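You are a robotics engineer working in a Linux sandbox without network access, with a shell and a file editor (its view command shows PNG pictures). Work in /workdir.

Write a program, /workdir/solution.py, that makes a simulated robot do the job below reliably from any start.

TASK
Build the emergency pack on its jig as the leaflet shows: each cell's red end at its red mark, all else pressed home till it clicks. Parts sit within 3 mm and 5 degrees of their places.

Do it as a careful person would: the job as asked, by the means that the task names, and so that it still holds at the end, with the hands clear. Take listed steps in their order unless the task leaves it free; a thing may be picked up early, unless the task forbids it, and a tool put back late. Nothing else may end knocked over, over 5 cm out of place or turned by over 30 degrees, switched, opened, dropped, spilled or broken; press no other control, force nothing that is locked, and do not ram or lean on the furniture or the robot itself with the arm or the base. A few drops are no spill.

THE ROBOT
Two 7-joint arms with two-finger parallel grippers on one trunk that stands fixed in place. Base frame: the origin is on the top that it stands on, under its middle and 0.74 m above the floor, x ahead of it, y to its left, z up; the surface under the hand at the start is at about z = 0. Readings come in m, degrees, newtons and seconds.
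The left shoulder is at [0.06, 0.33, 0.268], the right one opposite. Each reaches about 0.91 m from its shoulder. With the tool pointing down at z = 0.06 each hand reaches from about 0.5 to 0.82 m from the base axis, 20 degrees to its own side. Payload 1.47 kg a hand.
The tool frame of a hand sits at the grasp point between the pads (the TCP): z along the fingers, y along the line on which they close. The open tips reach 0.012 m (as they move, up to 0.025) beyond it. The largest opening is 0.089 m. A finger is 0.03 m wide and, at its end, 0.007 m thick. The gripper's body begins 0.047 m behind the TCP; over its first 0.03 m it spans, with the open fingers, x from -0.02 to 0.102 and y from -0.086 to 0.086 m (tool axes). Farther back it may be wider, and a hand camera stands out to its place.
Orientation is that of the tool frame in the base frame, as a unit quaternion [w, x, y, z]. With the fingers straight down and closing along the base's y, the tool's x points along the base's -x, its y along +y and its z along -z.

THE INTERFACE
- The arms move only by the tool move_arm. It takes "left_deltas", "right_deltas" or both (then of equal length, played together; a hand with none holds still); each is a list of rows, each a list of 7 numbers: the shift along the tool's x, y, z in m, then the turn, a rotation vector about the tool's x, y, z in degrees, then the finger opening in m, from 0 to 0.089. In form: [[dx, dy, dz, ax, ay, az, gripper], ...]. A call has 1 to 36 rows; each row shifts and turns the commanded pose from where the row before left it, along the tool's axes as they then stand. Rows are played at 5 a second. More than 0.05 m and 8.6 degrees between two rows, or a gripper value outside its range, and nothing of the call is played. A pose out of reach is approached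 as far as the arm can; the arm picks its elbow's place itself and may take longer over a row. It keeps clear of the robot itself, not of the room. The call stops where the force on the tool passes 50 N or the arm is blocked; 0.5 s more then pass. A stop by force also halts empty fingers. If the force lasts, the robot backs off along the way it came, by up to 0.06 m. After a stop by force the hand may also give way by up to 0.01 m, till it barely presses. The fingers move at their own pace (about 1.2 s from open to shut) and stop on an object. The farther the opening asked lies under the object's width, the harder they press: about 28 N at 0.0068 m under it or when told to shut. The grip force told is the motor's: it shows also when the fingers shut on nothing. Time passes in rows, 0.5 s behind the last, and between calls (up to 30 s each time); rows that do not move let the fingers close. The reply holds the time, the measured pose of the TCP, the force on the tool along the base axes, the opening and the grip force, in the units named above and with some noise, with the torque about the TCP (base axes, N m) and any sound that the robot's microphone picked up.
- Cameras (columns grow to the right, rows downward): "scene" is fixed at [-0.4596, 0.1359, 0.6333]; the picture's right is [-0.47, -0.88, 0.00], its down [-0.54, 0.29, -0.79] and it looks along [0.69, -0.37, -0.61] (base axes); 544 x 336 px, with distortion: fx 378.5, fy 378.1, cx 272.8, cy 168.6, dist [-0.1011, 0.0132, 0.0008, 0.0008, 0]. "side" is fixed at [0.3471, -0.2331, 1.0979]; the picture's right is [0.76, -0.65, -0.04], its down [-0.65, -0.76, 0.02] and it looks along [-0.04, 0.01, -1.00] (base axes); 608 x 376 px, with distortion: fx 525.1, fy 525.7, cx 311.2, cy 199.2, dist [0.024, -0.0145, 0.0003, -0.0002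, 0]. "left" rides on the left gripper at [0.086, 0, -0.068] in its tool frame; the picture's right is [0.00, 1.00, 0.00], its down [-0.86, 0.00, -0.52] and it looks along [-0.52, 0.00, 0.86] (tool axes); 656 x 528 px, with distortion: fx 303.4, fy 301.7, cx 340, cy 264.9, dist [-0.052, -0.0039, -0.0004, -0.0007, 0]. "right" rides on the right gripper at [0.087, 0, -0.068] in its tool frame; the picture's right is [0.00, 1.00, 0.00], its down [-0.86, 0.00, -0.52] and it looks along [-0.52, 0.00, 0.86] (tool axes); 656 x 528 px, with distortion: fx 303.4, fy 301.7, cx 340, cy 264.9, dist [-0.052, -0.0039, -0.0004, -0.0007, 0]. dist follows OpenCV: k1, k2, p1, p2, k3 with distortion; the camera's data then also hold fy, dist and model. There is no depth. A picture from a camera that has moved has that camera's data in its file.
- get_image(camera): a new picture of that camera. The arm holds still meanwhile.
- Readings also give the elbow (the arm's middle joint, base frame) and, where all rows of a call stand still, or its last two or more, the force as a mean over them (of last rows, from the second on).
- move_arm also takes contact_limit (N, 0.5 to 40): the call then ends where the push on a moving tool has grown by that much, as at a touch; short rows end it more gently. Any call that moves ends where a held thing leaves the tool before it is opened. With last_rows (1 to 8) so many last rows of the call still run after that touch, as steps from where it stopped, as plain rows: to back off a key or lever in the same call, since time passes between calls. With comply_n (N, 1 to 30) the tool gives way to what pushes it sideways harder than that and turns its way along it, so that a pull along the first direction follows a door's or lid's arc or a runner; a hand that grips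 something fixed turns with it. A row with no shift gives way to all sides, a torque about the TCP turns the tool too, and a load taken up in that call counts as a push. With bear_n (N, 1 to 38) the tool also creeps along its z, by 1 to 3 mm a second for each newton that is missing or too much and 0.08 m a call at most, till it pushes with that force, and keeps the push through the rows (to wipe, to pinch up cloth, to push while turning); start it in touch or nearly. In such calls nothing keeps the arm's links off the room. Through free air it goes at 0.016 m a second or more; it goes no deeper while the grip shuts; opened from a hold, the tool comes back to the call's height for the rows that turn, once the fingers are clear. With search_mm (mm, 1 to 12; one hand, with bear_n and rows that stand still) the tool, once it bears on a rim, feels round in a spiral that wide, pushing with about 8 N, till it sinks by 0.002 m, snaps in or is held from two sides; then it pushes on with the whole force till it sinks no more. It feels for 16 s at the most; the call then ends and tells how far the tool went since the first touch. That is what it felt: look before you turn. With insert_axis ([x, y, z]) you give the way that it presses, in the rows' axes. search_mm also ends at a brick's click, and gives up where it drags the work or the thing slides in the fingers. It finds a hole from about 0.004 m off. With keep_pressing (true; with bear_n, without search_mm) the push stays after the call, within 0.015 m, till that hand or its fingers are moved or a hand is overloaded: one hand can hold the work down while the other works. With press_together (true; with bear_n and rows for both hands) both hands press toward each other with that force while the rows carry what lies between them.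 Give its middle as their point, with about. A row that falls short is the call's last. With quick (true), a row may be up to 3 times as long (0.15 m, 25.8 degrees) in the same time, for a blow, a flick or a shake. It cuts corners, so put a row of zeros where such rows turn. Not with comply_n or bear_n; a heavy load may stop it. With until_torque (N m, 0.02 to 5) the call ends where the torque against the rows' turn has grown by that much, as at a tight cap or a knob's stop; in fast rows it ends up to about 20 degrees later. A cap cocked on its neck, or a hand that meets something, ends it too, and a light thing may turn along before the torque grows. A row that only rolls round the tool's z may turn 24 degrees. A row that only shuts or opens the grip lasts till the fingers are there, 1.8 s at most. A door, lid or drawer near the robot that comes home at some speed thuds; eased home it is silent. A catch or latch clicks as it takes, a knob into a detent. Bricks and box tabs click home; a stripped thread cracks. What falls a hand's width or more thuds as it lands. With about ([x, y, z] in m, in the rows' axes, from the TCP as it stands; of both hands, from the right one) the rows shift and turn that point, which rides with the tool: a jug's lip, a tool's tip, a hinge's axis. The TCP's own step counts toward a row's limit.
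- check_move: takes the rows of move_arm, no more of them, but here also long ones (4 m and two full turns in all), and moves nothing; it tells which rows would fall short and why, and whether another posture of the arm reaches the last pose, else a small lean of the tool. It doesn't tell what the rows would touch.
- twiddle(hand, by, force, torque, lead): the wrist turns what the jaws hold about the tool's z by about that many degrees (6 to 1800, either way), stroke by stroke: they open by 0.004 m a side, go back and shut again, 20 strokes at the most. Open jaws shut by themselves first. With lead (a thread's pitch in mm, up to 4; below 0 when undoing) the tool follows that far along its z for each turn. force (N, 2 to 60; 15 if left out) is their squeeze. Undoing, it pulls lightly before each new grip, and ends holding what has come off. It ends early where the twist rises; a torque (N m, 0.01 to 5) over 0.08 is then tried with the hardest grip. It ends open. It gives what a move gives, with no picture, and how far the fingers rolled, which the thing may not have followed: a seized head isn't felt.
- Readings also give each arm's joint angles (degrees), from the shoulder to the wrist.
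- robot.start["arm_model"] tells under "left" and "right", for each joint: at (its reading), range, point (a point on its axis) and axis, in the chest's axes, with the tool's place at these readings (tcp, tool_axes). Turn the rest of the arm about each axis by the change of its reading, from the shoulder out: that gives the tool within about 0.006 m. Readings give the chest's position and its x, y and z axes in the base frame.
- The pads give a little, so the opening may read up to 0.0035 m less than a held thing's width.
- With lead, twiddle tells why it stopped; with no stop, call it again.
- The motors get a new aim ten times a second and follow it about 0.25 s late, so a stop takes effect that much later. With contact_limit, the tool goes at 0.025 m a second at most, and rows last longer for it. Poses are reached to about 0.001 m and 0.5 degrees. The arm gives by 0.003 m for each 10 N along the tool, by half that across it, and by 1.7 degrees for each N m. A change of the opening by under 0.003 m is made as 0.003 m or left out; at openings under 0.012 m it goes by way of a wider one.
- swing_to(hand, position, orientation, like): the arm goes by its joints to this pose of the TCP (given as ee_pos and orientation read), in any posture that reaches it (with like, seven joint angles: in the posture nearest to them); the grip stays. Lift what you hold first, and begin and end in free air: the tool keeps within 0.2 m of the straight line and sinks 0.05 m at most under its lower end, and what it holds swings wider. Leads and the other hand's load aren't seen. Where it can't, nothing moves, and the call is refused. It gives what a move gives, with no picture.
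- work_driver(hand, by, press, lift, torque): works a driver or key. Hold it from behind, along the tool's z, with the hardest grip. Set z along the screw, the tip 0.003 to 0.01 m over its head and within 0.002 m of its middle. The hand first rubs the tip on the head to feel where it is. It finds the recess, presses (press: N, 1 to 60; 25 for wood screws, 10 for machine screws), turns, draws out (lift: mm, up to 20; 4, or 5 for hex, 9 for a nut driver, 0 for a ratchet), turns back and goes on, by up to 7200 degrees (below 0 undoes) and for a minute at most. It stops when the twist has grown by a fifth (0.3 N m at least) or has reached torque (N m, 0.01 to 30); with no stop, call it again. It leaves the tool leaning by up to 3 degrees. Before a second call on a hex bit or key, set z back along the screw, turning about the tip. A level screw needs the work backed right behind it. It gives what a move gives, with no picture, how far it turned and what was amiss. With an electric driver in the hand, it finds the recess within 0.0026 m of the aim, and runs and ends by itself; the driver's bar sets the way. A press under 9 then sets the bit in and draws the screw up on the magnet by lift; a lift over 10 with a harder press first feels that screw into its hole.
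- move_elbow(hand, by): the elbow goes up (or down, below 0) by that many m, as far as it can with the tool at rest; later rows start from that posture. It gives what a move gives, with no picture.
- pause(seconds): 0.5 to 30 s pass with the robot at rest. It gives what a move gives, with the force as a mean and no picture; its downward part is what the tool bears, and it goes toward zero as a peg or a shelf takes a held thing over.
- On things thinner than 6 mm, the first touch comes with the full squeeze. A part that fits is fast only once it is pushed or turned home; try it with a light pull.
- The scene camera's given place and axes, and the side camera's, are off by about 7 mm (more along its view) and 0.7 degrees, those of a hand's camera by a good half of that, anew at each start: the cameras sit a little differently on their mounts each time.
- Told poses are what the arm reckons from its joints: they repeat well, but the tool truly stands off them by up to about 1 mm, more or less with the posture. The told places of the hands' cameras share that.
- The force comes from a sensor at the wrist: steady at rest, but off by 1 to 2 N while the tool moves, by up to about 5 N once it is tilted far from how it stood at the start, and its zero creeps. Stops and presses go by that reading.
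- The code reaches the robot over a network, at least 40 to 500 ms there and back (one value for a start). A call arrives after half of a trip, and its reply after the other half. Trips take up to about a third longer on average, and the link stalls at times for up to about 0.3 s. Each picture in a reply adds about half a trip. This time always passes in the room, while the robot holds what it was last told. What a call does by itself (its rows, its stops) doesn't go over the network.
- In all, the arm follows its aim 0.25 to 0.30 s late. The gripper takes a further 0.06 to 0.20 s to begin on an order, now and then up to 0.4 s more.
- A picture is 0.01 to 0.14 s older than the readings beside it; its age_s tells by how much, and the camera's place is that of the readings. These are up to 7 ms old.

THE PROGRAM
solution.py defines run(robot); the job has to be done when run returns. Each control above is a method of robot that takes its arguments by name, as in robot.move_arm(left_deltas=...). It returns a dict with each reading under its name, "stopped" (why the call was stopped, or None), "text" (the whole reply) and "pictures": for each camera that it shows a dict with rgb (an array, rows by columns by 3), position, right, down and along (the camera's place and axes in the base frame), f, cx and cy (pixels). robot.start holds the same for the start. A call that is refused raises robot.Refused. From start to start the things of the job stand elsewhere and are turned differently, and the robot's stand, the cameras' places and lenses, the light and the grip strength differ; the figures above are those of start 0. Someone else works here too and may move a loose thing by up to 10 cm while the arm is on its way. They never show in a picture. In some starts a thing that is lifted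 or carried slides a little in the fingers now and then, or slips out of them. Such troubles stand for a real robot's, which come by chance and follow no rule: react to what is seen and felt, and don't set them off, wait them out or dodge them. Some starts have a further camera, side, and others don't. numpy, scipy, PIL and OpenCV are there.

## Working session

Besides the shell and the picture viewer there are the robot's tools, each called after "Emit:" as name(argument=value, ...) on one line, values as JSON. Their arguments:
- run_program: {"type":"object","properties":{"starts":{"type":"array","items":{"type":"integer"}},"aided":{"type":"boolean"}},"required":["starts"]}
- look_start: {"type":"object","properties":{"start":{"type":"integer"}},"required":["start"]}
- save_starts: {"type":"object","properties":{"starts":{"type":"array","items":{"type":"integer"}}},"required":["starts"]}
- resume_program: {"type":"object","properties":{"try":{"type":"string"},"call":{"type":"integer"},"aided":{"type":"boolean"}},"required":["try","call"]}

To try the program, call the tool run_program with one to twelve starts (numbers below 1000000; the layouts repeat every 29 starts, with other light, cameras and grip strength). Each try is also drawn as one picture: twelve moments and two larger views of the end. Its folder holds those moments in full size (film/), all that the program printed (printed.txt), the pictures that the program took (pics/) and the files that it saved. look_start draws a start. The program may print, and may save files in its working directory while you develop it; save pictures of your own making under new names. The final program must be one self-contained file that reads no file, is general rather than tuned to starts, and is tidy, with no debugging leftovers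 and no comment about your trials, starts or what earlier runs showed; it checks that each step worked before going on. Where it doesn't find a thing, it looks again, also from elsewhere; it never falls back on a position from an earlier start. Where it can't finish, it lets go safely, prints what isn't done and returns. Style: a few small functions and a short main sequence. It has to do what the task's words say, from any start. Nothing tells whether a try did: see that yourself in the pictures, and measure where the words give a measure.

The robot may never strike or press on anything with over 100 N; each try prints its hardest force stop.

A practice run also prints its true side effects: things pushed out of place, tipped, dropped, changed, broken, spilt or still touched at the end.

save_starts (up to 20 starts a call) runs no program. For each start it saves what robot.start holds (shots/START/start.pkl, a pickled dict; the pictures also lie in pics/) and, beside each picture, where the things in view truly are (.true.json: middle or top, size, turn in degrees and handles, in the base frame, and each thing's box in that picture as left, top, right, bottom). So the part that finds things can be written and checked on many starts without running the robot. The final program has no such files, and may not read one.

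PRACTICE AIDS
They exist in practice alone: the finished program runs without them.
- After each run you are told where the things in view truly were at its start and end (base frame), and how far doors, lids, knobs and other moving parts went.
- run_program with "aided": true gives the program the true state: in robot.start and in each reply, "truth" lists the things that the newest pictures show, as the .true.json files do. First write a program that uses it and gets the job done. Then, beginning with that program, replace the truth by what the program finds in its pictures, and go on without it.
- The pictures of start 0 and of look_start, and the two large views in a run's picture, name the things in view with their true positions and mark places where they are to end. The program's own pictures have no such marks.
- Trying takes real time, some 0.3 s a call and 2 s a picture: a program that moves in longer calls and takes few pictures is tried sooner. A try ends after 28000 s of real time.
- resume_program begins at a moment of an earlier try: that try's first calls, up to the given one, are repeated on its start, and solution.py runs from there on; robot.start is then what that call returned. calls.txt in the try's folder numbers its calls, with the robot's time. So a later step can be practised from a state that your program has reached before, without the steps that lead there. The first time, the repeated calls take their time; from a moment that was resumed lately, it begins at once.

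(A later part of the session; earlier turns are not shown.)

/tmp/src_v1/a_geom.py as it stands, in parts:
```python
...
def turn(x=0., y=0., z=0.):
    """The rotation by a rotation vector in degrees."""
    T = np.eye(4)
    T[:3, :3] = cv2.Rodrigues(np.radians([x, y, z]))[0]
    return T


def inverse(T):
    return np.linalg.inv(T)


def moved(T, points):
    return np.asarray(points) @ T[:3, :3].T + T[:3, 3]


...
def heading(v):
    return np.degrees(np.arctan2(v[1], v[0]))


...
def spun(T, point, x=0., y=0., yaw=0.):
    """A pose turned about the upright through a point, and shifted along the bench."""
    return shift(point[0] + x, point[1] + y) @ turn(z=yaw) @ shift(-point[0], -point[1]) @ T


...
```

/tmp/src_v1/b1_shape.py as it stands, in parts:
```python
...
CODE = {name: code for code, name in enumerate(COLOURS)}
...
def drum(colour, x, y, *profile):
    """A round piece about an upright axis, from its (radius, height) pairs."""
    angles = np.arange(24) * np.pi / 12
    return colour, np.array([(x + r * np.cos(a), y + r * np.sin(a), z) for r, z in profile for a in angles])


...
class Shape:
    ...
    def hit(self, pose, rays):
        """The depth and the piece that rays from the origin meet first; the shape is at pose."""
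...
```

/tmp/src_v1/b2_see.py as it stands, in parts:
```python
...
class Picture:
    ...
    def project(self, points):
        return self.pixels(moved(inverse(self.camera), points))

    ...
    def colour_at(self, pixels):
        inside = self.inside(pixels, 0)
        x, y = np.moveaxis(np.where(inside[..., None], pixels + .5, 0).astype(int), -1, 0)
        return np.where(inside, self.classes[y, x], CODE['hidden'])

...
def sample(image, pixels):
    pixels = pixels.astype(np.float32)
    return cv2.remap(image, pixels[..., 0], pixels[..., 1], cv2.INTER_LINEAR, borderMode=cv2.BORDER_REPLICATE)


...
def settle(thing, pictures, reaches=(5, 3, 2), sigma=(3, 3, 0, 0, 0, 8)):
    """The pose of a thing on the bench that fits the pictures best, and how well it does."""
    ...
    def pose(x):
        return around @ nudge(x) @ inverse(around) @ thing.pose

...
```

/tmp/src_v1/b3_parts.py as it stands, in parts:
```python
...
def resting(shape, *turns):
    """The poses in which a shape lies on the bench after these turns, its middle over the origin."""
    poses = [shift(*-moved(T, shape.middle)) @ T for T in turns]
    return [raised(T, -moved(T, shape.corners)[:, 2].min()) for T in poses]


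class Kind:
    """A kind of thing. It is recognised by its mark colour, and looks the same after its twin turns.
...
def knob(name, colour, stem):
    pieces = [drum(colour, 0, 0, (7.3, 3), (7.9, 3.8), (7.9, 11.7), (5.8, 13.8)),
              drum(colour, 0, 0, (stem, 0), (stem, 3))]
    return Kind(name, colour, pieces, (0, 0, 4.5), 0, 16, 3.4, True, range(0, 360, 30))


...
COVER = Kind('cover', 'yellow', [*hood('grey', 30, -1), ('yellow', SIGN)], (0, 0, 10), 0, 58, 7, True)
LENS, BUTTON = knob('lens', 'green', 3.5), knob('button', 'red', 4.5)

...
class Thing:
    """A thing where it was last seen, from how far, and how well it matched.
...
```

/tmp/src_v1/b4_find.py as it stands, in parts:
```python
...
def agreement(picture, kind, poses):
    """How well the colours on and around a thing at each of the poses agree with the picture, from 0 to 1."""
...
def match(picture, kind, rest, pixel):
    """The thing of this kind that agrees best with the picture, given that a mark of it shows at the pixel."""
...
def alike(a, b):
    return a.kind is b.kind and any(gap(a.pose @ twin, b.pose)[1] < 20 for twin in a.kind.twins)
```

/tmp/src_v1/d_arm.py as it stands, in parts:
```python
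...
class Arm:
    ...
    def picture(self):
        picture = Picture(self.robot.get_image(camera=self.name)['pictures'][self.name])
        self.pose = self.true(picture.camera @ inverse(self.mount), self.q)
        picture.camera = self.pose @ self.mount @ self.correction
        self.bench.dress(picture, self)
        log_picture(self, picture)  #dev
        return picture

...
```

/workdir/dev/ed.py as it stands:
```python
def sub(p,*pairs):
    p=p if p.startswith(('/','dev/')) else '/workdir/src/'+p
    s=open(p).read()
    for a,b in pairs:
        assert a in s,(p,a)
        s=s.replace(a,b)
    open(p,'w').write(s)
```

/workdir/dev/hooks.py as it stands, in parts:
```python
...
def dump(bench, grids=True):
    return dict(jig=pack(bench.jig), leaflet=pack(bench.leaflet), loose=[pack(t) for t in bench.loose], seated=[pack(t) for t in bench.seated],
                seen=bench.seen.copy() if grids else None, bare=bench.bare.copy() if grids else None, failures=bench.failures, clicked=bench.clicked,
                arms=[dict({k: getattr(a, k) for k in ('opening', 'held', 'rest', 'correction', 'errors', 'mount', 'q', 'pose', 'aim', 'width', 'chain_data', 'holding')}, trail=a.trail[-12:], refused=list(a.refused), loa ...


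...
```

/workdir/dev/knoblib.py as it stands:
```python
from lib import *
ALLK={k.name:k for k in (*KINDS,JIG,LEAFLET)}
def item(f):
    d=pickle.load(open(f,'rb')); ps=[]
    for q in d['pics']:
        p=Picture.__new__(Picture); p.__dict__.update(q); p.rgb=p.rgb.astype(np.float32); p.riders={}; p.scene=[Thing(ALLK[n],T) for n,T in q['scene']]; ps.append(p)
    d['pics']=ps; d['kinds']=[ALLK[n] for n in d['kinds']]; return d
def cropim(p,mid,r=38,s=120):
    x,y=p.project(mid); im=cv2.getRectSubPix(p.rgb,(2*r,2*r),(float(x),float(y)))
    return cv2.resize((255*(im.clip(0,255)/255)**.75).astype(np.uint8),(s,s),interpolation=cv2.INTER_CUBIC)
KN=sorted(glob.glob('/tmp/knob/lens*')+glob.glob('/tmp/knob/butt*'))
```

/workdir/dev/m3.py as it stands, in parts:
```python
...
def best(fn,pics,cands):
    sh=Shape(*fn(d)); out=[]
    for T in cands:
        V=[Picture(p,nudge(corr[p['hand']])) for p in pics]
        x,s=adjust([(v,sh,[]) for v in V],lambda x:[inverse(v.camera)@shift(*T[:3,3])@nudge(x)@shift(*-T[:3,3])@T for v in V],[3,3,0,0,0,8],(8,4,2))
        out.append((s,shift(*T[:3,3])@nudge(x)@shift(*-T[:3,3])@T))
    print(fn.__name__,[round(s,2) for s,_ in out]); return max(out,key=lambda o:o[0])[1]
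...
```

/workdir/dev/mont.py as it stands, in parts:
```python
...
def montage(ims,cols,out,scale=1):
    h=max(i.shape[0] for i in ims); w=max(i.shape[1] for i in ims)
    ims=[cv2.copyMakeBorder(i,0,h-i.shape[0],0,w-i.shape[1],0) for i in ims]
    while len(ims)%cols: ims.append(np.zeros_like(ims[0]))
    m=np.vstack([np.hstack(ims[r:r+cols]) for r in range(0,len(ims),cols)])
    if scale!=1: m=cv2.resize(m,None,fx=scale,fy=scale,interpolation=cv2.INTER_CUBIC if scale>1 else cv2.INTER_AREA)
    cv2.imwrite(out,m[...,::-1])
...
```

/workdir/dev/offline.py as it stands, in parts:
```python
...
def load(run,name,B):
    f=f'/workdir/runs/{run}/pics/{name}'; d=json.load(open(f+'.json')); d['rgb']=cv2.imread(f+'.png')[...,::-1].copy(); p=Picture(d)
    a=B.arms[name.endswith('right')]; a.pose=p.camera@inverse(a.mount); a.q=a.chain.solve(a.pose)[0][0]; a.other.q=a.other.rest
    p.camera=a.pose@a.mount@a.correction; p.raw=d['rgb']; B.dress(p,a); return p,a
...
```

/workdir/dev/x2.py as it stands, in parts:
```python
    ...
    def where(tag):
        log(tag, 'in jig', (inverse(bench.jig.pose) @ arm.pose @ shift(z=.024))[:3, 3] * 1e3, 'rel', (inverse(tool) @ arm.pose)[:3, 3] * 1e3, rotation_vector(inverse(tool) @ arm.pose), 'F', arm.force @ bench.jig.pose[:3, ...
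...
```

View /workdir/view/a.png

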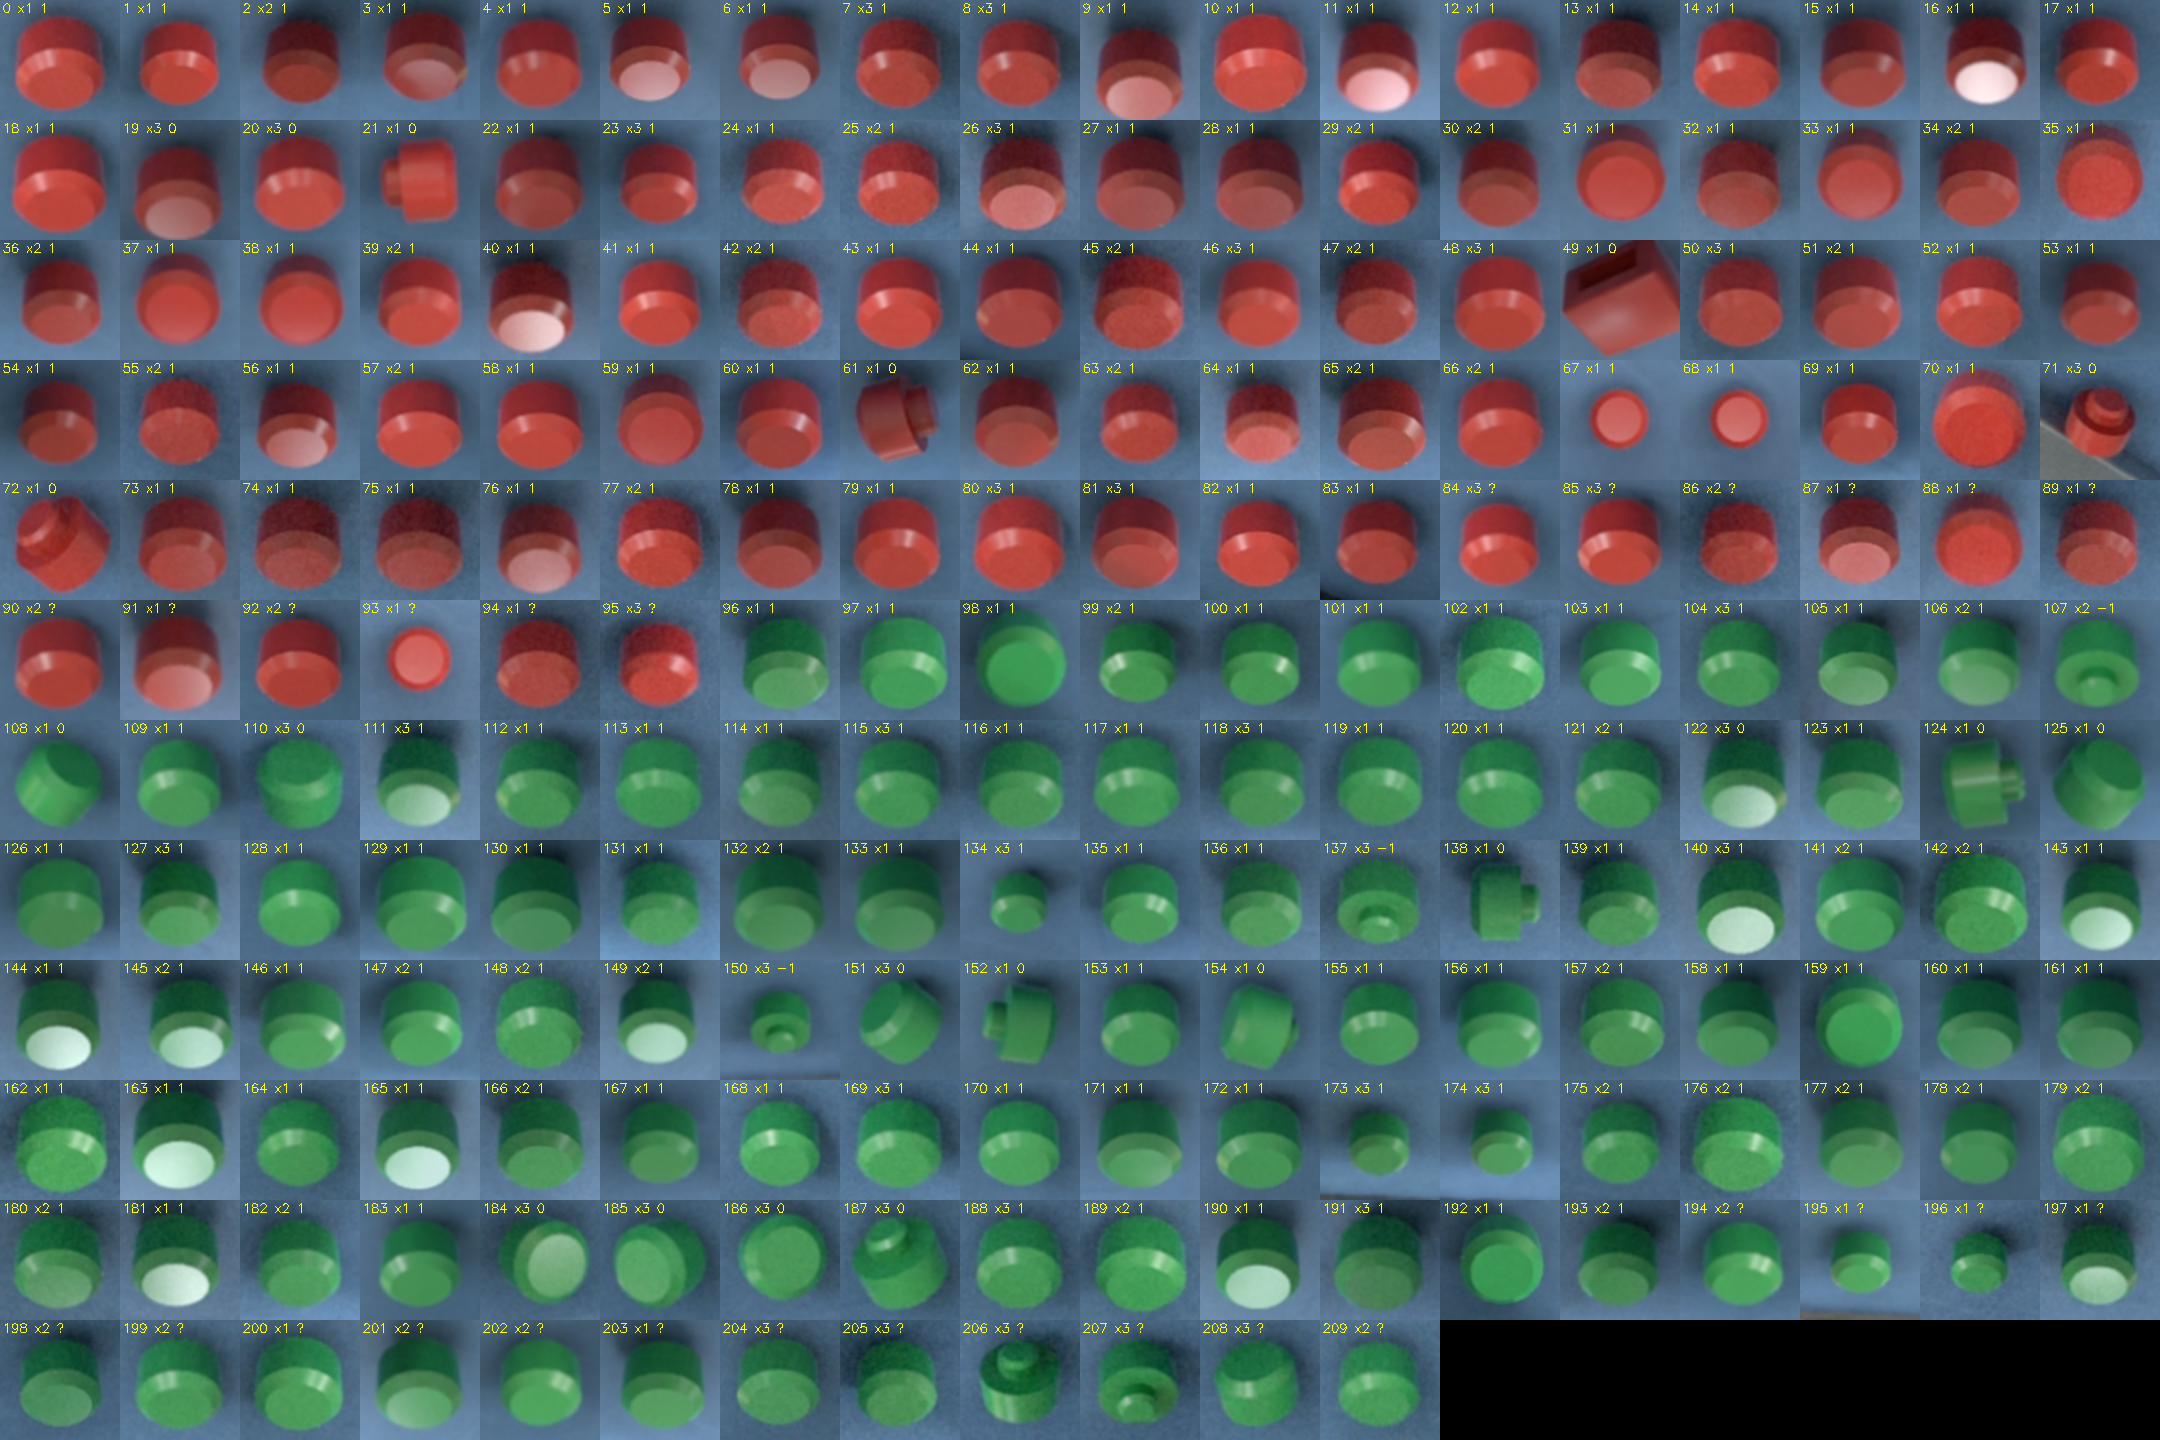

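```bash
cd /workdir && ./r <<'E'
from knoblib import *
ims=[]
for i in (184,185,186,187,19,20,122,110,151,71):
    d=item(KN[i]); print(i,KN[i],d['calls'],d['said'])
    for p in d['pics']: ims.append(cropim(p,d['middle'],45,240))
montage(ims,6,'/workdir/view/a.png')
E
```

```text
184 /tmp/knob/lens_057_start202_654.pkl [654, 657, 660] lens:1.38/0/61 lens:1.35/0/-118
185 /tmp/knob/lens_057_start202_673.pkl [673, 677, 680] lens:1.36/0/0 lens:1.33/0/173
186 /tmp/knob/lens_057_start202_699.pkl [699, 703, 706] lens:1.13/0/-106 lens:1.10/0/-18
187 /tmp/knob/lens_057_start202_728.pkl [728, 732, 735] lens:1.58/0/-18 lens:1.58/0/164
19 /tmp/knob/butt_030_start13_734.pkl [734, 736, 738] butt:1.46/0/-164 butt:1.46/1/0 butt:1.39/0/17 butt:1.23/0/126
20 /tmp/knob/butt_030_start13_756.pkl [756, 758, 760] butt:1.88/0/-84 butt:1.79/1/0 butt:1.70/0/99 butt:1.51/0/165
122 /tmp/knob/lens_027_start11_996.pkl [996, 999, 1002] lens:1.50/0/-34 lens:1.48/1/0 lens:1.43/0/150 lens:1.29/0/130
110 /tmp/knob/lens_027_start11_1021.pkl [1021, 1023, 1025] lens:1.90/0/-139 lens:1.87/0/41 lens:1.73/1/0 lens:1.50/0/102
151 /tmp/knob/lens_039_start165_583.pkl [583, 586, 589] lens:1.38/0/64 lens:1.33/1/0 lens:1.30/0/-118 lens:1.28/0/-33
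71 /tmp/knob/butt_052_start199_692.pkl [692, 695, 698] butt:1.19/0/-154 butt:1.09/0/28 butt:1.03/1/0 butt:0.97/0/-61
```

View /workdir/view/a.png

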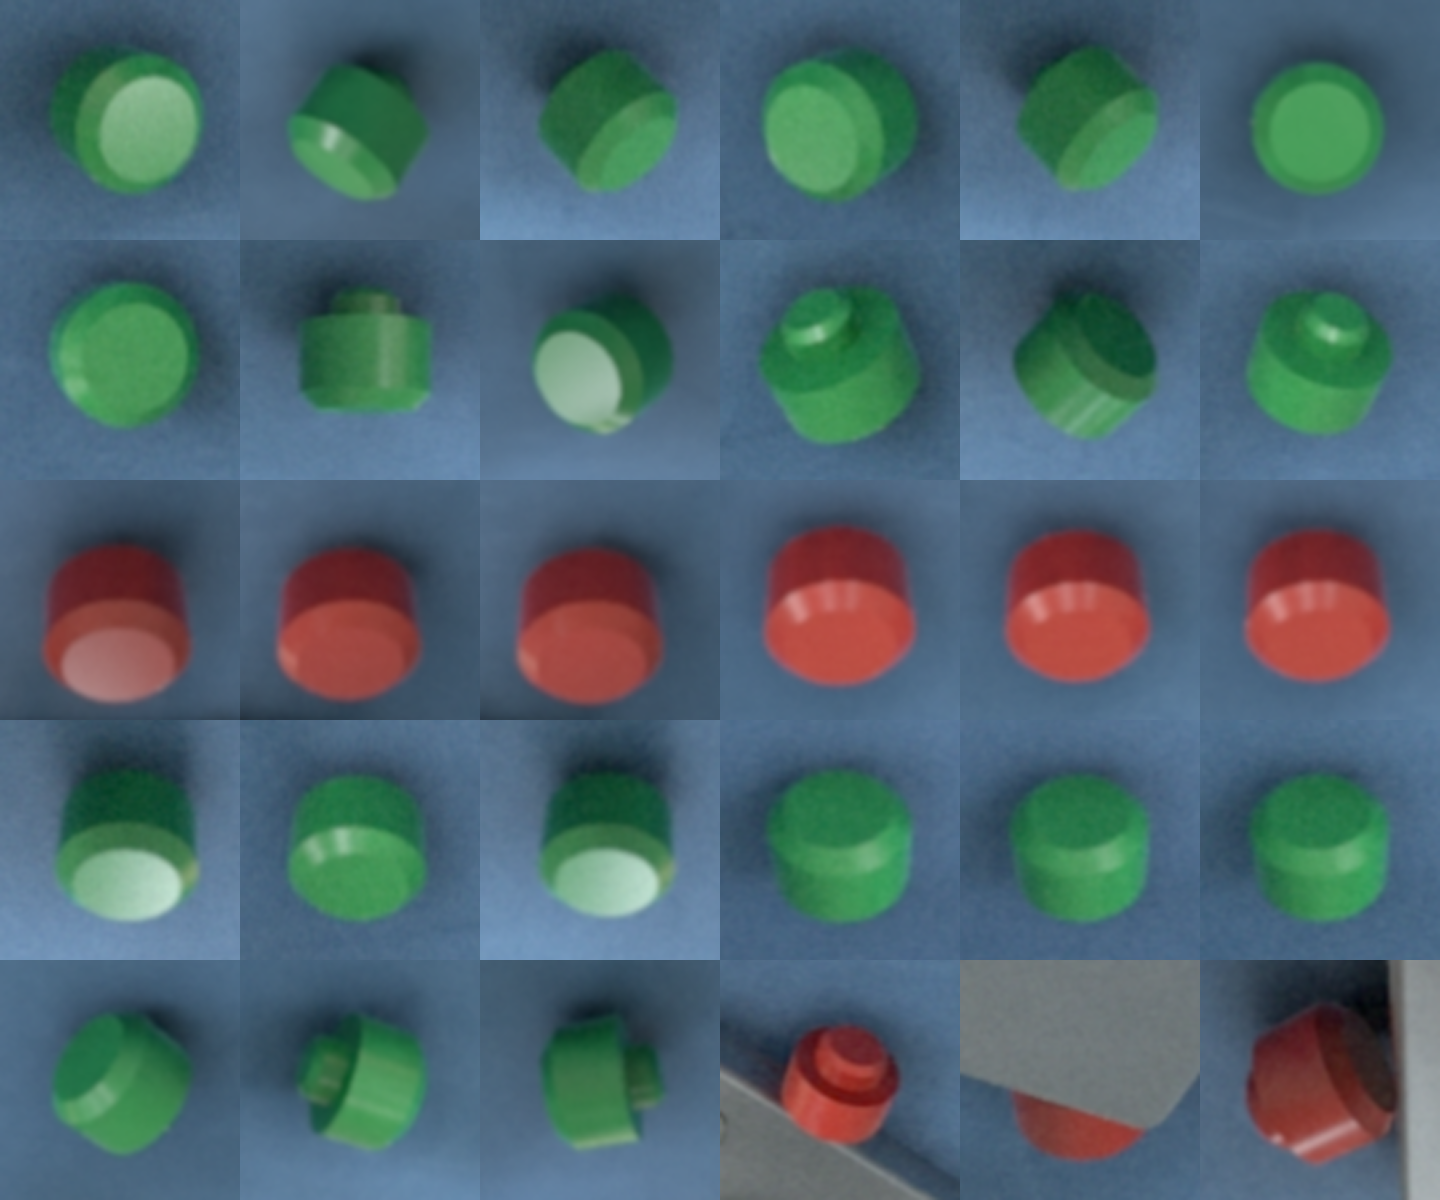

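```bash
cd /workdir && grep -n "lens" runs/057_start202/log.txt | cut -c1-220 | head -40; grep -h "truth green charge\|truth red test" runs/*/log.txt | grep -o "tilt.*" | sort | uniq -c
```

```text
5:[26] things cell(652,-127,0.80) cove(794,12,0.74) cell(695,-122,0.71) cell(743,-126,0.71) lid(710,108,0.70) lens(703,-55,0.96) cord(227,-223,0.79) butt(630,-258,0.74)
9:[26] things lens(146,3,0.87)
213:[220] things cove(795,9,0.74) lens(703,-56,1.00) cord(668,-111,0.54)
214:[220] guess lens:1.77/1/0 lens:1.75/0/-83
216:[224] guess lens:1.85/1/0 lens:1.65/0/-74
636:[632] STATE 13 lens t 1289.3 cpu 198.51
639:[636] things lens(704,-56,1.03)
640:[636] guess lens:1.97/1/0 lens:1.75/0/113
641:[636] plan lens seat right 0.6 at [703.74 -56.45   6.9 ] pitch -0.0 
643:[640] over lens [1.68 0.  ] 0.85 0.94
645:[641] truth green charge lens [ 0.89 -0.12  0.1 ] yaw -120.0 -72.82 tilt 0
649:[644] FAILURE 2 the lens slipped out of the fingers
661:[652] located lens [696.43 -57.41   6.88] from seat [253.03 -44.75 -39.45] [ 19.29  25.76 108.57] 1.19 False
662:[652] truth green charge lens [1.57 0.41 0.12] yaw -112.0 105.93 tilt 39
663:[654] things lens(698,-57,0.90)
664:[654] guess lens:1.42/0/31 lens:1.42/0/-149
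665:[657] guess lens:1.33/0/59 lens:1.28/0/-126
666:[660] guess lens:1.38/0/61 lens:1.35/0/-118
667:[660] plan lens move right 0.72 at [696.89 -58.73   7.9 ] pitch -0.0 [ 552.04 -103.34    7.9 ]
669:[665] over lens [0.54 0.  ] 0.45 0.7
671:[666] truth green charge lens [ 1.58  1.46 -0.9 ] yaw -112.0 151.48 tilt 39
675:[669] FAILURE 3 the fingers did not close on the lens
678:[673] things lens(697,-58,0.98)
679:[673] guess lens:1.53/0/173 lens:1.50/0/-88
680:[677] guess lens:1.37/0/-14 lens:1.32/0/161
681:[680] guess lens:1.36/0/0 lens:1.33/0/173
682:[680] plan lens move right 1.47 at [695.74 -57.93   7.9 ] pitch -0.0 [680.92  -0.63   7.9 ]
684:[684] over lens [0.09 0.  ] 0.49 0.6
686:[685] truth green charge lens [ 1.3  -0.15 -0.9 ] yaw -111.0 90.02 tilt 40
696:[699] things lens(683,-8,1.03)
697:[699] guess lens:1.64/0/-82 lens:1.60/0/102
698:[703] guess lens:1.30/0/103 lens:1.28/0/-82
699:[706] guess lens:1.13/0/-106 lens:1.10/0/-18
700:[706] plan lens tip right 1.5 at [682.77  -6.86   7.9 ] pitch -15.0 [ 504.98 -103.47    0.67]
702:[710] over lens [0.78 0.  ] 0.45 0.45
704:[711] truth green charge lens [ 0.76 -0.57 -0.9 ] yaw 172.0 -15.59 tilt 40
715:[728] things lens(502,-96,1.02) butt(630,-259,0.91)
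716:[728] guess lens:1.93/0/-18 lens:1.89/0/162
717:[732] guess lens:1.57/0/-16 lens:1.50/0/166
718:[735] guess lens:1.58/0/-18 lens:1.58/0/164
    219 tilt 0
      6 tilt 180
      2 tilt 39
      2 tilt 40
     17 tilt 90
```

```bash
cd /workdir && cat > dev/knobexp.py <<'E'
from knoblib import *
for k,stem in ((LENS,3.5),(BUTTON,4.5)):
    k.rests=resting(k.shape,turn(),turn(x=90),turn(x=heading((7.3-stem,3))),turn(x=180))
def shade_data(picture, thing, pose):
    shape, local = thing.kind.shape, inverse(picture.camera) @ pose
    corners = picture.pixels(moved(local, shape.corners))
    pixels = np.stack(np.meshgrid(*np.linspace(corners.min(0), corners.max(0), 40).T), -1)
    rays = picture.rays(pixels)
    depth, piece = shape.hit(local, rays)
    on = cv2.erode((piece >= 0).astype(np.uint8).reshape(40, 40), np.ones((3, 3)), borderValue=0).ravel() > 0
    on &= picture.colour_at(pixels).ravel()!=CODE['hidden']
    planes = np.concatenate(shape.planes)
    pts=moved(inverse(local), rays[on] * depth[on, None])
    own=np.concatenate([[i]*len(p) for i,p in enumerate(shape.planes)])
    normals = planes[np.where(own==piece[on,None],pts @ planes[:, :3].T + planes[:, 3],-1).argmax(1), :3]
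    return (normals@pose[:3,:3].T).astype(np.float32), piece[on], sample(picture.rgb, pixels).reshape(-1, 3)[on], np.flatnonzero(on)
def hyps(kinds,pictures,middle):
    first,guesses=pictures[0],[]
    for kind in kinds:
        for rest in kind.rests:
            rough = match(first, kind, rest, first.project(middle))
            for yaw in range(0,360,30):
                thing = Thing(kind, spun(rough.pose, rough.middle, yaw=yaw))
                if not any(alike(thing, other) and abs(thing.pose[2,2])>.99 for other in guesses):
                    thing.pose, support = settle(thing, pictures, (10, 5, 3, 2))
                    thing.f=(support,agreement(first,kind,thing.pose)[0],shade_data(first,thing,thing.pose))
                    guesses.append(thing)
    return [(t.pose,t.f) for t in guesses]
if __name__=='__main__':
    k=int(sys.argv[1]); out={}
    for i,f in enumerate(KN):
        if i%2!=k or i==49: continue
        d=item(f); kind=LENS if 'lens' in f else BUTTON
        for j,p in enumerate(d['pics']):
            t0=time.time(); out[i,j]=hyps([kind],[p],d['middle'])
    print(time.time()-t0); pickle.dump(out,open(f'/tmp/kexp{k}.pkl','wb'))
E
cd dev; export OMP_NUM_THREADS=1 OPENBLAS_NUM_THREADS=1; time (python3 knobexp.py 0 & python3 knobexp.py 1; wait)
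```

```text
0.49153852462768555
0.46459078788757324
real	1m28.221s
user	2m52.437s
sys	0m0.659s
```

```bash
cd /workdir && cat > dev/knobeval.py <<'E'
from knoblib import *
H={**pickle.load(open('/tmp/kexp0.pkl','rb')),**pickle.load(open('/tmp/kexp1.pkl','rb'))}
LAB={i:1 for i in range(210)}
for i in (21,61,71,72,108,110,124,125,138,151,152,154,187,206,208): LAB[i]=0
for i in (107,137,150,207): LAB[i]=-1
for i in (184,185,186): LAB[i]=.7
def cls(T): z=T[2,2]; return .7 if .5<z<.9 else round(z)
def evaluate(name,score,show=True):
    ms=[]
    for (i,j),hs in H.items():
        s=[score(f) for T,f in hs]
        good=max(v for v,(T,f) in zip(s,hs) if cls(T)==LAB[i]); bad,c=max((v,cls(T)) for v,(T,f) in zip(s,hs) if cls(T)!=LAB[i])
        ms.append((round(good-bad,2),i,j,LAB[i],c))
    ms.sort(); m=np.array([x[0] for x in ms]); print(name,'wrong',(m<=0).sum(),'of',len(m),'pct',np.percentile(m,[1,5,25,50]).round(2))
    if show: print('   ',[(float(a),*b) for a,*b in ms[:12]])
def r2(sd,chan=lambda c:np.log(c.max(1)+5),quad=False):
    n,piece,c,idx=sd
    if len(n)<50: return 0
    y=chan(c); A=np.c_[np.ones(len(n)),n]
    if quad: A=np.c_[A,n**2,n*np.roll(n,1,1)]
    return 1-(y-A@np.linalg.lstsq(A,y,rcond=1e-4)[0]).var()/y.var()
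if __name__=='__main__':
    evaluate('old',lambda f:f[0]+f[1])
    for nm,ch in dict(logmax=lambda c:np.log(c.max(1)+5),mx=lambda c:c.max(1),mean=lambda c:c.mean(1),logmean=lambda c:np.log(c.mean(1)+5),ptp=lambda c:np.ptp(c,axis=1)).items():
        for q in (False,True):
            evaluate(f'r2 {nm} {q}',lambda f:r2(f[2],ch,q))
            evaluate(f'sum {nm} {q}',lambda f:f[0]+f[1]+2*r2(f[2],ch,q))
E
cd dev; python3 knobeval.py
```

```text
old wrong 28 of 339 pct [-0.09 -0.02  0.07  0.12]
    [(-0.21, 202, 0, 1, -1), (-0.18, 205, 0, 1, -1), (-0.13, 71, 2, 0, 0.7), (-0.1, 206, 1, 0, -1), (-0.07, 2, 0, 1, -1), (-0.06, 121, 0, 1, 0), (-0.06, 127, 0, 1, -1), (-0.05, 25, 1, 1, -1), (-0.05, 63, 1, 1, -1), (-0.05, 104, 0, 1, 0), (-0.05, 151, 1, 0, 0.7), (-0.04, 17, 0, 1, -1)]
r2 logmax False wrong 17 of 339 pct [-0.15  0.05  0.12  0.15]
    [(-0.29, 137, 1, -1, 1), (-0.27, 137, 2, -1, 1), (-0.22, 107, 1, -1, 1), (-0.18, 137, 0, -1, 1), (-0.09, 150, 2, -1, 1), (-0.08, 107, 0, -1, 1), (-0.08, 207, 2, -1, 0.7), (-0.07, 151, 1, 0, 0.7), (-0.06, 150, 0, -1, 1), (-0.06, 207, 0, -1, 1), (-0.04, 207, 1, -1, 1), (-0.02, 150, 1, -1, 0)]
sum logmax False wrong 7 of 339 pct [-0.1   0.24  0.48  0.61]
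    [(-0.45, 137, 1, -1, 1), (-0.4, 137, 2, -1, 1), (-0.34, 107, 1, -1, 1), (-0.14, 150, 2, -1, 1), (-0.04, 137, 0, -1, 1), (0.0, 150, 0, -1, 1), (0.0, 207, 0, -1, 1), (0.03, 207, 2, -1, 1), (0.08, 72, 0, 0, 0.7), (0.15, 151, 1, 0, 0.7), (0.15, 186, 1, 0.7, 0), (0.16, 207, 1, -1, 1)]
r2 logmax True wrong 12 of 339 pct [-0.17  0.05  0.09  0.12]
    [(-0.32, 137, 1, -1, 1), (-0.32, 137, 2, -1, 1), (-0.23, 107, 1, -1, 1), (-0.17, 137, 0, -1, 1), (-0.17, 150, 2, -1, 1), (-0.1, 107, 0, -1, 1), (-0.09, 207, 2, -1, 1), (-0.08, 150, 0, -1, 1), (-0.05, 207, 0, -1, 1), (-0.04, 207, 1, -1, 1), (-0.02, 186, 1, 0.7, 1), (-0.01, 150, 1, -1, 1)]
sum logmax True wrong 7 of 339 pct [-0.19  0.28  0.45  0.56]
    [(-0.52, 137, 1, -1, 1), (-0.49, 137, 2, -1, 1), (-0.37, 107, 1, -1, 1), (-0.29, 150, 2, -1, 1), (-0.03, 150, 0, -1, 1), (-0.02, 137, 0, -1, 1), (0.0, 207, 2, -1, 1), (0.01, 72, 0, 0, 0.7), (0.02, 207, 0, -1, 1), (0.12, 186, 1, 0.7, 0), (0.14, 107, 0, -1, 1), (0.16, 207, 1, -1, 1)]
r2 mx False wrong 14 of 339 pct [-0.15  0.04  0.11  0.14]
    [(-0.31, 137, 1, -1, 0.7), (-0.3, 137, 2, -1, 0.7), (-0.22, 107, 1, -1, 0.7), (-0.19, 137, 0, -1, 1), (-0.09, 150, 2, -1, 1), (-0.09, 207, 2, -1, 0.7), (-0.08, 107, 0, -1, 1), (-0.07, 150, 0, -1, 1), (-0.07, 207, 0, -1, 1), (-0.05, 150, 1, -1, 0), (-0.05, 151, 1, 0, 0.7), (-0.05, 207, 1, -1, 0)]
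sum mx False wrong 7 of 339 pct [-0.11  0.23  0.44  0.56]
    [(-0.46, 137, 1, -1, 1), (-0.4, 137, 2, -1, 1), (-0.33, 107, 1, -1, 1), (-0.14, 150, 2, -1, 1), (-0.06, 137, 0, -1, 1), (-0.02, 150, 0, -1, 1), (-0.02, 207, 0, -1, 1), (0.02, 207, 2, -1, 1), (0.08, 151, 1, 0, 0.7), (0.14, 204, 2, 1, 0), (0.16, 150, 1, -1, 0), (0.16, 181, 0, 1, 0)]
r2 mx True wrong 11 of 339 pct [-0.16  0.05  0.09  0.13]
    [(-0.33, 137, 1, -1, 1), (-0.32, 137, 2, -1, 1), (-0.21, 107, 1, -1, 1), (-0.17, 137, 0, -1, 1), (-0.15, 150, 2, -1, 1), (-0.1, 107, 0, -1, 1), (-0.08, 150, 0, -1, 1), (-0.08, 207, 2, -1, 1), (-0.04, 207, 0, -1, 1), (-0.02, 150, 1, -1, 0), (-0.02, 207, 1, -1, 1), (0.01, 72, 0, 0, 0.7)]
sum mx True wrong 6 of 339 pct [-0.18  0.24  0.42  0.54]
    [(-0.52, 137, 1, -1, 1), (-0.49, 137, 2, -1, 1), (-0.32, 107, 1, -1, 1), (-0.27, 150, 2, -1, 1), (-0.03, 137, 0, -1, 1), (-0.03, 150, 0, -1, 1), (0.02, 207, 2, -1, 1), (0.04, 207, 0, -1, 1), (0.13, 72, 0, 0, 0.7), (0.15, 107, 0, -1, 1), (0.16, 186, 1, 0.7, 0), (0.18, 204, 2, 1, 0)]
r2 mean False wrong 16 of 339 pct [-0.18  0.02  0.09  0.13]
    [(-0.36, 137, 1, -1, 0.7), (-0.34, 137, 2, -1, 0.7), (-0.22, 107, 1, -1, 0.7), (-0.2, 150, 2, -1, 0), (-0.15, 137, 0, -1, 0), (-0.12, 207, 2, -1, 0.7), (-0.1, 150, 0, -1, 0), (-0.09, 151, 1, 0, 0.7), (-0.09, 207, 0, -1, 0.7), (-0.08, 150, 1, -1, 0), (-0.07, 107, 0, -1, 0), (-0.06, 207, 1, -1, 0)]
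sum mean False wrong 4 of 339 pct [-0.09  0.22  0.4   0.52]
    [(-0.44, 137, 1, -1, 1), (-0.39, 137, 2, -1, 1), (-0.17, 150, 2, -1, 1), (-0.16, 107, 1, -1, 1), (0.03, 137, 0, -1, 1), (0.03, 150, 0, -1, 1), (0.04, 151, 1, 0, 0.7), (0.06, 207, 0, -1, 1), (0.08, 207, 2, -1, 1), (0.09, 150, 1, -1, 0), (0.13, 181, 0, 1, 0), (0.13, 204, 2, 1, 0)]
r2 mean True wrong 11 of 339 pct [-0.16  0.04  0.09  0.14]
    [(-0.33, 137, 1, -1, 0.7), (-0.32, 137, 2, -1, 0.7), (-0.22, 107, 1, -1, 0), (-0.18, 150, 2, -1, 1), (-0.14, 137, 0, -1, 1), (-0.08, 107, 0, -1, 1), (-0.07, 150, 0, -1, 0), (-0.07, 207, 2, -1, 0.7), (-0.06, 150, 1, -1, 0), (-0.04, 207, 0, -1, 0.7), (-0.01, 207, 1, -1, 0.7), (0.02, 122, 0, 1, 0)]
sum mean True wrong 4 of 339 pct [-0.08  0.26  0.42  0.55]
    [(-0.51, 137, 1, -1, 1), (-0.47, 137, 2, -1, 1), (-0.31, 150, 2, -1, 1), (-0.14, 107, 1, -1, 1), (0.02, 150, 0, -1, 1), (0.04, 137, 0, -1, 1), (0.08, 207, 2, -1, 1), (0.11, 205, 2, 1, 0), (0.12, 150, 1, -1, 0), (0.13, 207, 0, -1, 1), (0.18, 122, 0, 1, 0), (0.19, 107, 0, -1, 1)]
r2 logmean False wrong 13 of 339 pct [-0.12  0.05  0.1   0.13]
    [(-0.33, 137, 1, -1, 0.7), (-0.31, 137, 2, -1, 0.7), (-0.21, 107, 1, -1, 0.7), (-0.12, 137, 0, -1, 0), (-0.12, 150, 2, -1, 0), (-0.09, 151, 1, 0, 0.7), (-0.08, 207, 2, -1, 0.7), (-0.05, 107, 0, -1, 0), (-0.05, 150, 0, -1, 0), (-0.04, 207, 0, -1, 0.7), (-0.03, 72, 0, 0, 0.7), (-0.03, 150, 1, -1, 0)]
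sum logmean False wrong 4 of 339 pct [-0.05  0.28  0.48  0.59]
    [(-0.43, 137, 1, -1, 1), (-0.37, 137, 2, -1, 1), (-0.17, 107, 1, -1, 1), (-0.13, 150, 2, -1, 1), (0.08, 150, 0, -1, 1), (0.09, 137, 0, -1, 1), (0.1, 151, 1, 0, 0.7), (0.12, 72, 0, 0, 0.7), (0.13, 207, 0, -1, 1), (0.14, 207, 2, -1, 1), (0.17, 204, 2, 1, 0), (0.18, 186, 1, 0.7, 0)]
r2 logmean True wrong 10 of 339 pct [-0.15  0.05  0.09  0.13]
    [(-0.31, 137, 1, -1, 1), (-0.31, 137, 2, -1, 1), (-0.19, 107, 1, -1, 0), (-0.17, 150, 2, -1, 1), (-0.12, 137, 0, -1, 1), (-0.06, 107, 0, -1, 1), (-0.04, 150, 0, -1, 1), (-0.04, 207, 2, -1, 1), (-0.01, 186, 1, 0.7, 0), (-0.0, 72, 0, 0, 0.7), (0.01, 150, 1, -1, 0), (0.01, 207, 0, -1, 1)]
sum logmean True wrong 4 of 339 pct [-0.09  0.26  0.46  0.59]
    [(-0.5, 137, 1, -1, 1), (-0.46, 137, 2, -1, 1), (-0.29, 150, 2, -1, 1), (-0.17, 107, 1, -1, 1), (0.05, 150, 0, -1, 1), (0.08, 137, 0, -1, 1), (0.1, 207, 2, -1, 1), (0.14, 72, 0, 0, 0.7), (0.14, 207, 0, -1, 1), (0.17, 204, 2, 1, 0), (0.22, 186, 1, 0.7, 0), (0.22, 205, 2, 1, 0)]
r2 ptp False wrong 55 of 339 pct [-0.24 -0.11  0.04  0.1 ]
    [(-0.28, 144, 0, 1, 0.7), (-0.26, 137, 0, -1, 1), (-0.24, 137, 1, -1, 0.7), (-0.24, 137, 2, -1, 0.7), (-0.24, 207, 2, -1, 0.7), (-0.23, 122, 0, 1, 0.7), (-0.22, 122, 2, 1, 0.7), (-0.21, 165, 0, 1, 0.7), (-0.21, 207, 0, -1, 0.7), (-0.2, 107, 1, -1, 1), (-0.18, 150, 0, -1, 0.7), (-0.17, 107, 0, -1, 0.7)]
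sum ptp False wrong 17 of 339 pct [-0.28  0.04  0.37  0.5 ]
    [(-0.34, 137, 1, -1, 1), (-0.32, 122, 0, 1, 0), (-0.31, 107, 1, -1, 1), (-0.31, 137, 2, -1, 1), (-0.23, 122, 2, 1, 0), (-0.21, 137, 0, -1, 1), (-0.19, 205, 2, 1, -1), (-0.18, 207, 0, -1, 1), (-0.17, 144, 0, 1, 0), (-0.15, 181, 0, 1, 0), (-0.13, 150, 2, -1, 1), (-0.1, 150, 0, -1, 1)]
r2 ptp True wrong 27 of 339 pct [-0.22 -0.03  0.06  0.09]
    [(-0.27, 137, 2, -1, 0.7), (-0.25, 107, 0, -1, 0.7), (-0.25, 137, 1, -1, 1), (-0.22, 107, 1, -1, 0), (-0.22, 137, 0, -1, 1), (-0.19, 207, 2, -1, 0.7), (-0.17, 207, 0, -1, 0.7), (-0.16, 150, 0, -1, 0.7), (-0.14, 207, 1, -1, 0.7), (-0.13, 150, 2, -1, 0), (-0.12, 122, 0, 1, 0), (-0.12, 122, 2, 1, 0.7)]
sum ptp True wrong 10 of 339 pct [-0.18  0.13  0.37  0.46]
    [(-0.38, 137, 1, -1, 1), (-0.36, 137, 2, -1, 1), (-0.31, 107, 1, -1, 1), (-0.2, 150, 2, -1, 1), (-0.15, 207, 0, -1, 1), (-0.12, 137, 0, -1, 1), (-0.12, 150, 0, -1, 1), (-0.1, 122, 0, 1, 0), (-0.06, 207, 2, -1, 1), (-0.03, 122, 2, 1, 0), (0.01, 111, 0, 1, 0), (0.02, 186, 1, 0.7, 1)]
```

```bash
cd /workdir && cat > /tmp/kfit.py <<'E'
from knobexp import *
from knobeval import *
from scipy.optimize import minimize
def mk(colour,p):
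    R,h0,h1,r1,top,s,sb=p
    return Kind('k',colour,[drum(colour,0,0,(R,h0),(R,h1),(r1,top)),drum(colour,0,0,(s-sb,0),(s,sb),(s,h0))],twins=range(0,360,30))
for colour,ids,s0 in (('green',(107,137,207,124,138,152,187,206,208,186,151,97,130),3.5),('red',(21,61,71,72,0,10),4.5)):
    S=[]
    for i in ids:
        d=item(KN[i])
        for j,p in enumerate(d['pics'][:2 if i!=71 else 1]):
            T=max(((f[0]+f[1]+2*r2(f[2]),T) for T,f in H[i,j] if cls(T)==LAB[i]),key=lambda x:x[0])[1]; S.append((p,T))
    def sc(par):
        k=mk(colour,par); out=[]
        for p,T in S:
            t=Thing(k,T); pose,sup=settle(t,[p],(4,2),(2,2,1,1,1,8)); out.append((sup,r2(shade_data(p,t,pose),lambda c:np.log(c.mean(1)+5))))
        return np.mean(out,0)
    par=np.array([7.9,3,11.7,5.8,13.8,s0,.7]); best=sc(par); print(colour,best)
    for st in (.4,.3,.15):
        for a in (1,2,3,4,5,6):
            for sg in (1,-1):
                while True:
                    q=par.copy(); q[a]+=sg*st
                    if q[6]<.05: break
                    v=sc(q)
                    if v@(1,2)>best@(1,2): par,best=q,v
                    else: break
        print(par.round(2),best)
E
cd dev; PYTHONPATH=. python3 /tmp/kfit.py
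```

```text
Traceback (most recent call last):
  File "/tmp/kfit.py", line 1, in <module>
    from knobexp import *
  File "/workdir/dev/knobexp.py", line 1, in <module>
    from knoblib import *
  File "/workdir/dev/knoblib.py", line 1, in <module>
    from lib import *
  File "/workdir/dev/lib.py", line 2, in <module>
    from mont import *
  File "/workdir/dev/mont.py", line 1, in <module>
    import pickle,sys,cv2,numpy as np
ModuleNotFoundError: No module named 'cv2'
```

```bash
cd /workdir; cp /tmp/kfit.py dev/kfit.py; cd dev; python3 kfit.py
```

```text
green [0.8514503  0.68651061]
[ 7.9  3.8 11.7  5.8 13.8  3.9  1.1] [0.89667847 0.7389087 ]
[ 7.9  3.8 11.7  5.8 14.1  4.2  1.1] [0.89950476 0.74199662]
[ 7.9   3.8  11.85  5.95 13.95  4.05  1.1 ] [0.90295318 0.74767815]
red [0.82855166 0.70395034]
[ 7.9  3.8 11.7  5.8 13.8  4.5  0.7] [0.93510722 0.75384739]
[ 7.9  3.8 11.7  6.1 13.8  4.5  0.7] [0.93624791 0.75352075]
[ 7.9   3.8  11.7   5.95 13.8   4.65  0.85] [0.94234488 0.75629519]
```

```bash
cd /workdir && ./r <<'E'
from ed import *
sub('b3_parts.py',("""    pieces = [drum(colour, 0, 0, (7.3, 3), (7.9, 3.8), (7.9, 11.7), (5.8, 13.8)),
              drum(colour, 0, 0, (stem, 0), (stem, 3))]
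    return Kind(name, colour, pieces, (0, 0, 4.5), 0, 16, 3.4, True, range(0, 360, 30))
""","""    \"\"\"A round head on a stem; after a fall it may also lean on both.\"\"\"
    pieces = [drum(colour, 0, 0, (7.9, 3.8), (7.9, 11.7), (5.9, 13.8)),
              drum(colour, 0, 0, (stem - 1, 0), (stem, 1), (stem, 3.8))]
    kind = Kind(name, colour, pieces, (0, 0, 4.5), 0, 16, 3.4, True, range(0, 360, 30))
    kind.rests = resting(kind.shape, *[turn(x=angle) for angle in (0, 90, heading((8.4 - stem, 3.8)), 180)])
    return kind
"""),("knob('lens', 'green', 3.5), knob('button', 'red', 4.5)","knob('lens', 'green', 3.9), knob('button', 'red', 4.6)"))
E
cd dev; sed -i '2,3d' knobexp.py; export OMP_NUM_THREADS=1 OPENBLAS_NUM_THREADS=1; (python3 knobexp.py 0 & python3 knobexp.py 1; wait); cd ..; ./r <<'E'
from knobeval import *
lm=lambda c:np.log(c.mean(1)+5)
evaluate('old',lambda f:f[0]+f[1])
for q in (False,True):
  for w in (1,2):
    evaluate(f'sum {w} {q}',lambda f:f[0]+f[1]+w*r2(f[2],lm,q))
  evaluate(f'log {q}',lambda f:f[0]+f[1]-.4*np.log(1-r2(f[2],lm,q)))
ims=[]
for i in (107,137,150,207):
  for j in range(3):
    if (i,j) not in H: continue
    for c in (-1,1):
        T,f=max(((T,f) for T,f in H[i,j] if cls(T)==c),key=lambda x:x[1][0]+x[1][1]+2*r2(x[1][2],lm))
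        n,piece,col,idx=f[2]; y=lm(col); A=np.c_[np.ones(len(n)),n]; fit=A@np.linalg.lstsq(A,y,rcond=None)[0]
        for v in (y,fit):
            im=np.zeros(1600); im[idx]=np.exp(v)*2; im=cv2.resize(im.reshape(40,40).clip(0,255).astype(np.uint8),(200,200),interpolation=cv2.INTER_NEAREST); im=np.dstack([im]*3)
            cv2.putText(im,f'{i},{j} {c} {f[0]:.2f} {f[1]:.2f} {r2(f[2],lm):.2f}',(0,12),0,.42,(255,255,0)); ims.append(im)
montage(ims,8,'/workdir/view/a.png')
E
```

```text
0.501007080078125
0.465895414352417
old wrong 20 of 339 pct [-0.06  0.    0.09  0.13]
    [(-0.24, 205, 0, 1, -1), (-0.13, 206, 1, 0, -1), (-0.09, 121, 0, 1, 0), (-0.07, 47, 1, 1, 0), (-0.05, 176, 0, 1, 0), (-0.04, 71, 2, 0, 0.7), (-0.04, 202, 0, 1, -1), (-0.03, 95, 0, 1, 0), (-0.02, 7, 2, 1, 0), (-0.02, 29, 0, 1, 0), (-0.01, 2, 1, 1, -1), (-0.01, 63, 1, 1, -1)]
sum 1 False wrong 1 of 339 pct [0.14 0.25 0.32 0.4 ]
    [(-0.02, 137, 1, -1, 1), (0.01, 137, 2, -1, 1), (0.08, 204, 2, 1, 0), (0.14, 61, 0, 0, 0.7), (0.14, 107, 1, -1, 1), (0.18, 201, 0, 1, 0), (0.18, 205, 0, 1, -1), (0.2, 111, 0, 1, 0), (0.2, 148, 1, 1, 0), (0.21, 19, 0, 1, 0), (0.21, 106, 0, 1, 0), (0.22, 142, 1, 1, 0)]
sum 2 False wrong 2 of 339 pct [0.19 0.36 0.51 0.62]
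    [(-0.13, 137, 1, -1, 1), (-0.04, 137, 2, -1, 1), (0.11, 61, 0, 0, 0.7), (0.17, 204, 2, 1, 0), (0.22, 107, 1, -1, 1), (0.29, 148, 1, 1, 0), (0.3, 111, 0, 1, 0), (0.31, 188, 1, 1, 0), (0.32, 16, 0, 1, 0), (0.32, 19, 0, 1, 0), (0.32, 124, 0, 0, 0.7), (0.33, 122, 2, 1, 0)]
log False wrong 0 of 339 pct [0.16 0.38 0.51 0.62]
    [(0.02, 137, 1, -1, 1), (0.03, 137, 2, -1, 1), (0.1, 107, 1, -1, 1), (0.14, 61, 0, 0, 0.7), (0.2, 150, 2, -1, 1), (0.22, 205, 2, 1, 0), (0.3, 150, 0, -1, 1), (0.31, 124, 0, 0, 0.7), (0.31, 204, 2, 1, 0), (0.32, 151, 2, 0, 1), (0.33, 72, 0, 0, 0.7), (0.33, 186, 2, 0.7, 0)]
sum 1 True wrong 0 of 339 pct [0.12 0.25 0.32 0.4 ]
    [(0.01, 137, 1, -1, 1), (0.02, 137, 2, -1, 1), (0.08, 204, 2, 1, 0), (0.1, 150, 2, -1, 1), (0.14, 61, 0, 0, 0.7), (0.14, 205, 0, 1, -1), (0.15, 205, 2, 1, 0), (0.17, 201, 0, 1, 0), (0.18, 111, 0, 1, 0), (0.2, 19, 0, 1, 0), (0.2, 148, 1, 1, 0), (0.22, 106, 0, 1, 0)]
sum 2 True wrong 2 of 339 pct [0.17 0.36 0.49 0.62]
    [(-0.07, 137, 1, -1, 1), (-0.03, 137, 2, -1, 1), (0.11, 150, 2, -1, 1), (0.17, 204, 2, 1, 0), (0.18, 61, 0, 0, 0.7), (0.25, 205, 2, 1, 0), (0.26, 111, 0, 1, 0), (0.29, 148, 1, 1, 0), (0.3, 122, 2, 1, 0), (0.31, 19, 0, 1, 0), (0.32, 122, 0, 1, 0), (0.32, 188, 1, 1, 0)]
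log True wrong 0 of 339 pct [0.16 0.49 0.66 0.79]
    [(0.02, 137, 1, -1, 1), (0.03, 137, 2, -1, 1), (0.1, 150, 2, -1, 1), (0.16, 61, 0, 0, 0.7), (0.16, 205, 2, 1, 0), (0.19, 107, 1, -1, 1), (0.32, 72, 0, 0, 0.7), (0.32, 208, 2, 0, 0.7), (0.37, 151, 2, 0, 1), (0.39, 206, 0, 0, 1), (0.4, 150, 0, -1, 1), (0.4, 204, 2, 1, 0)]
```

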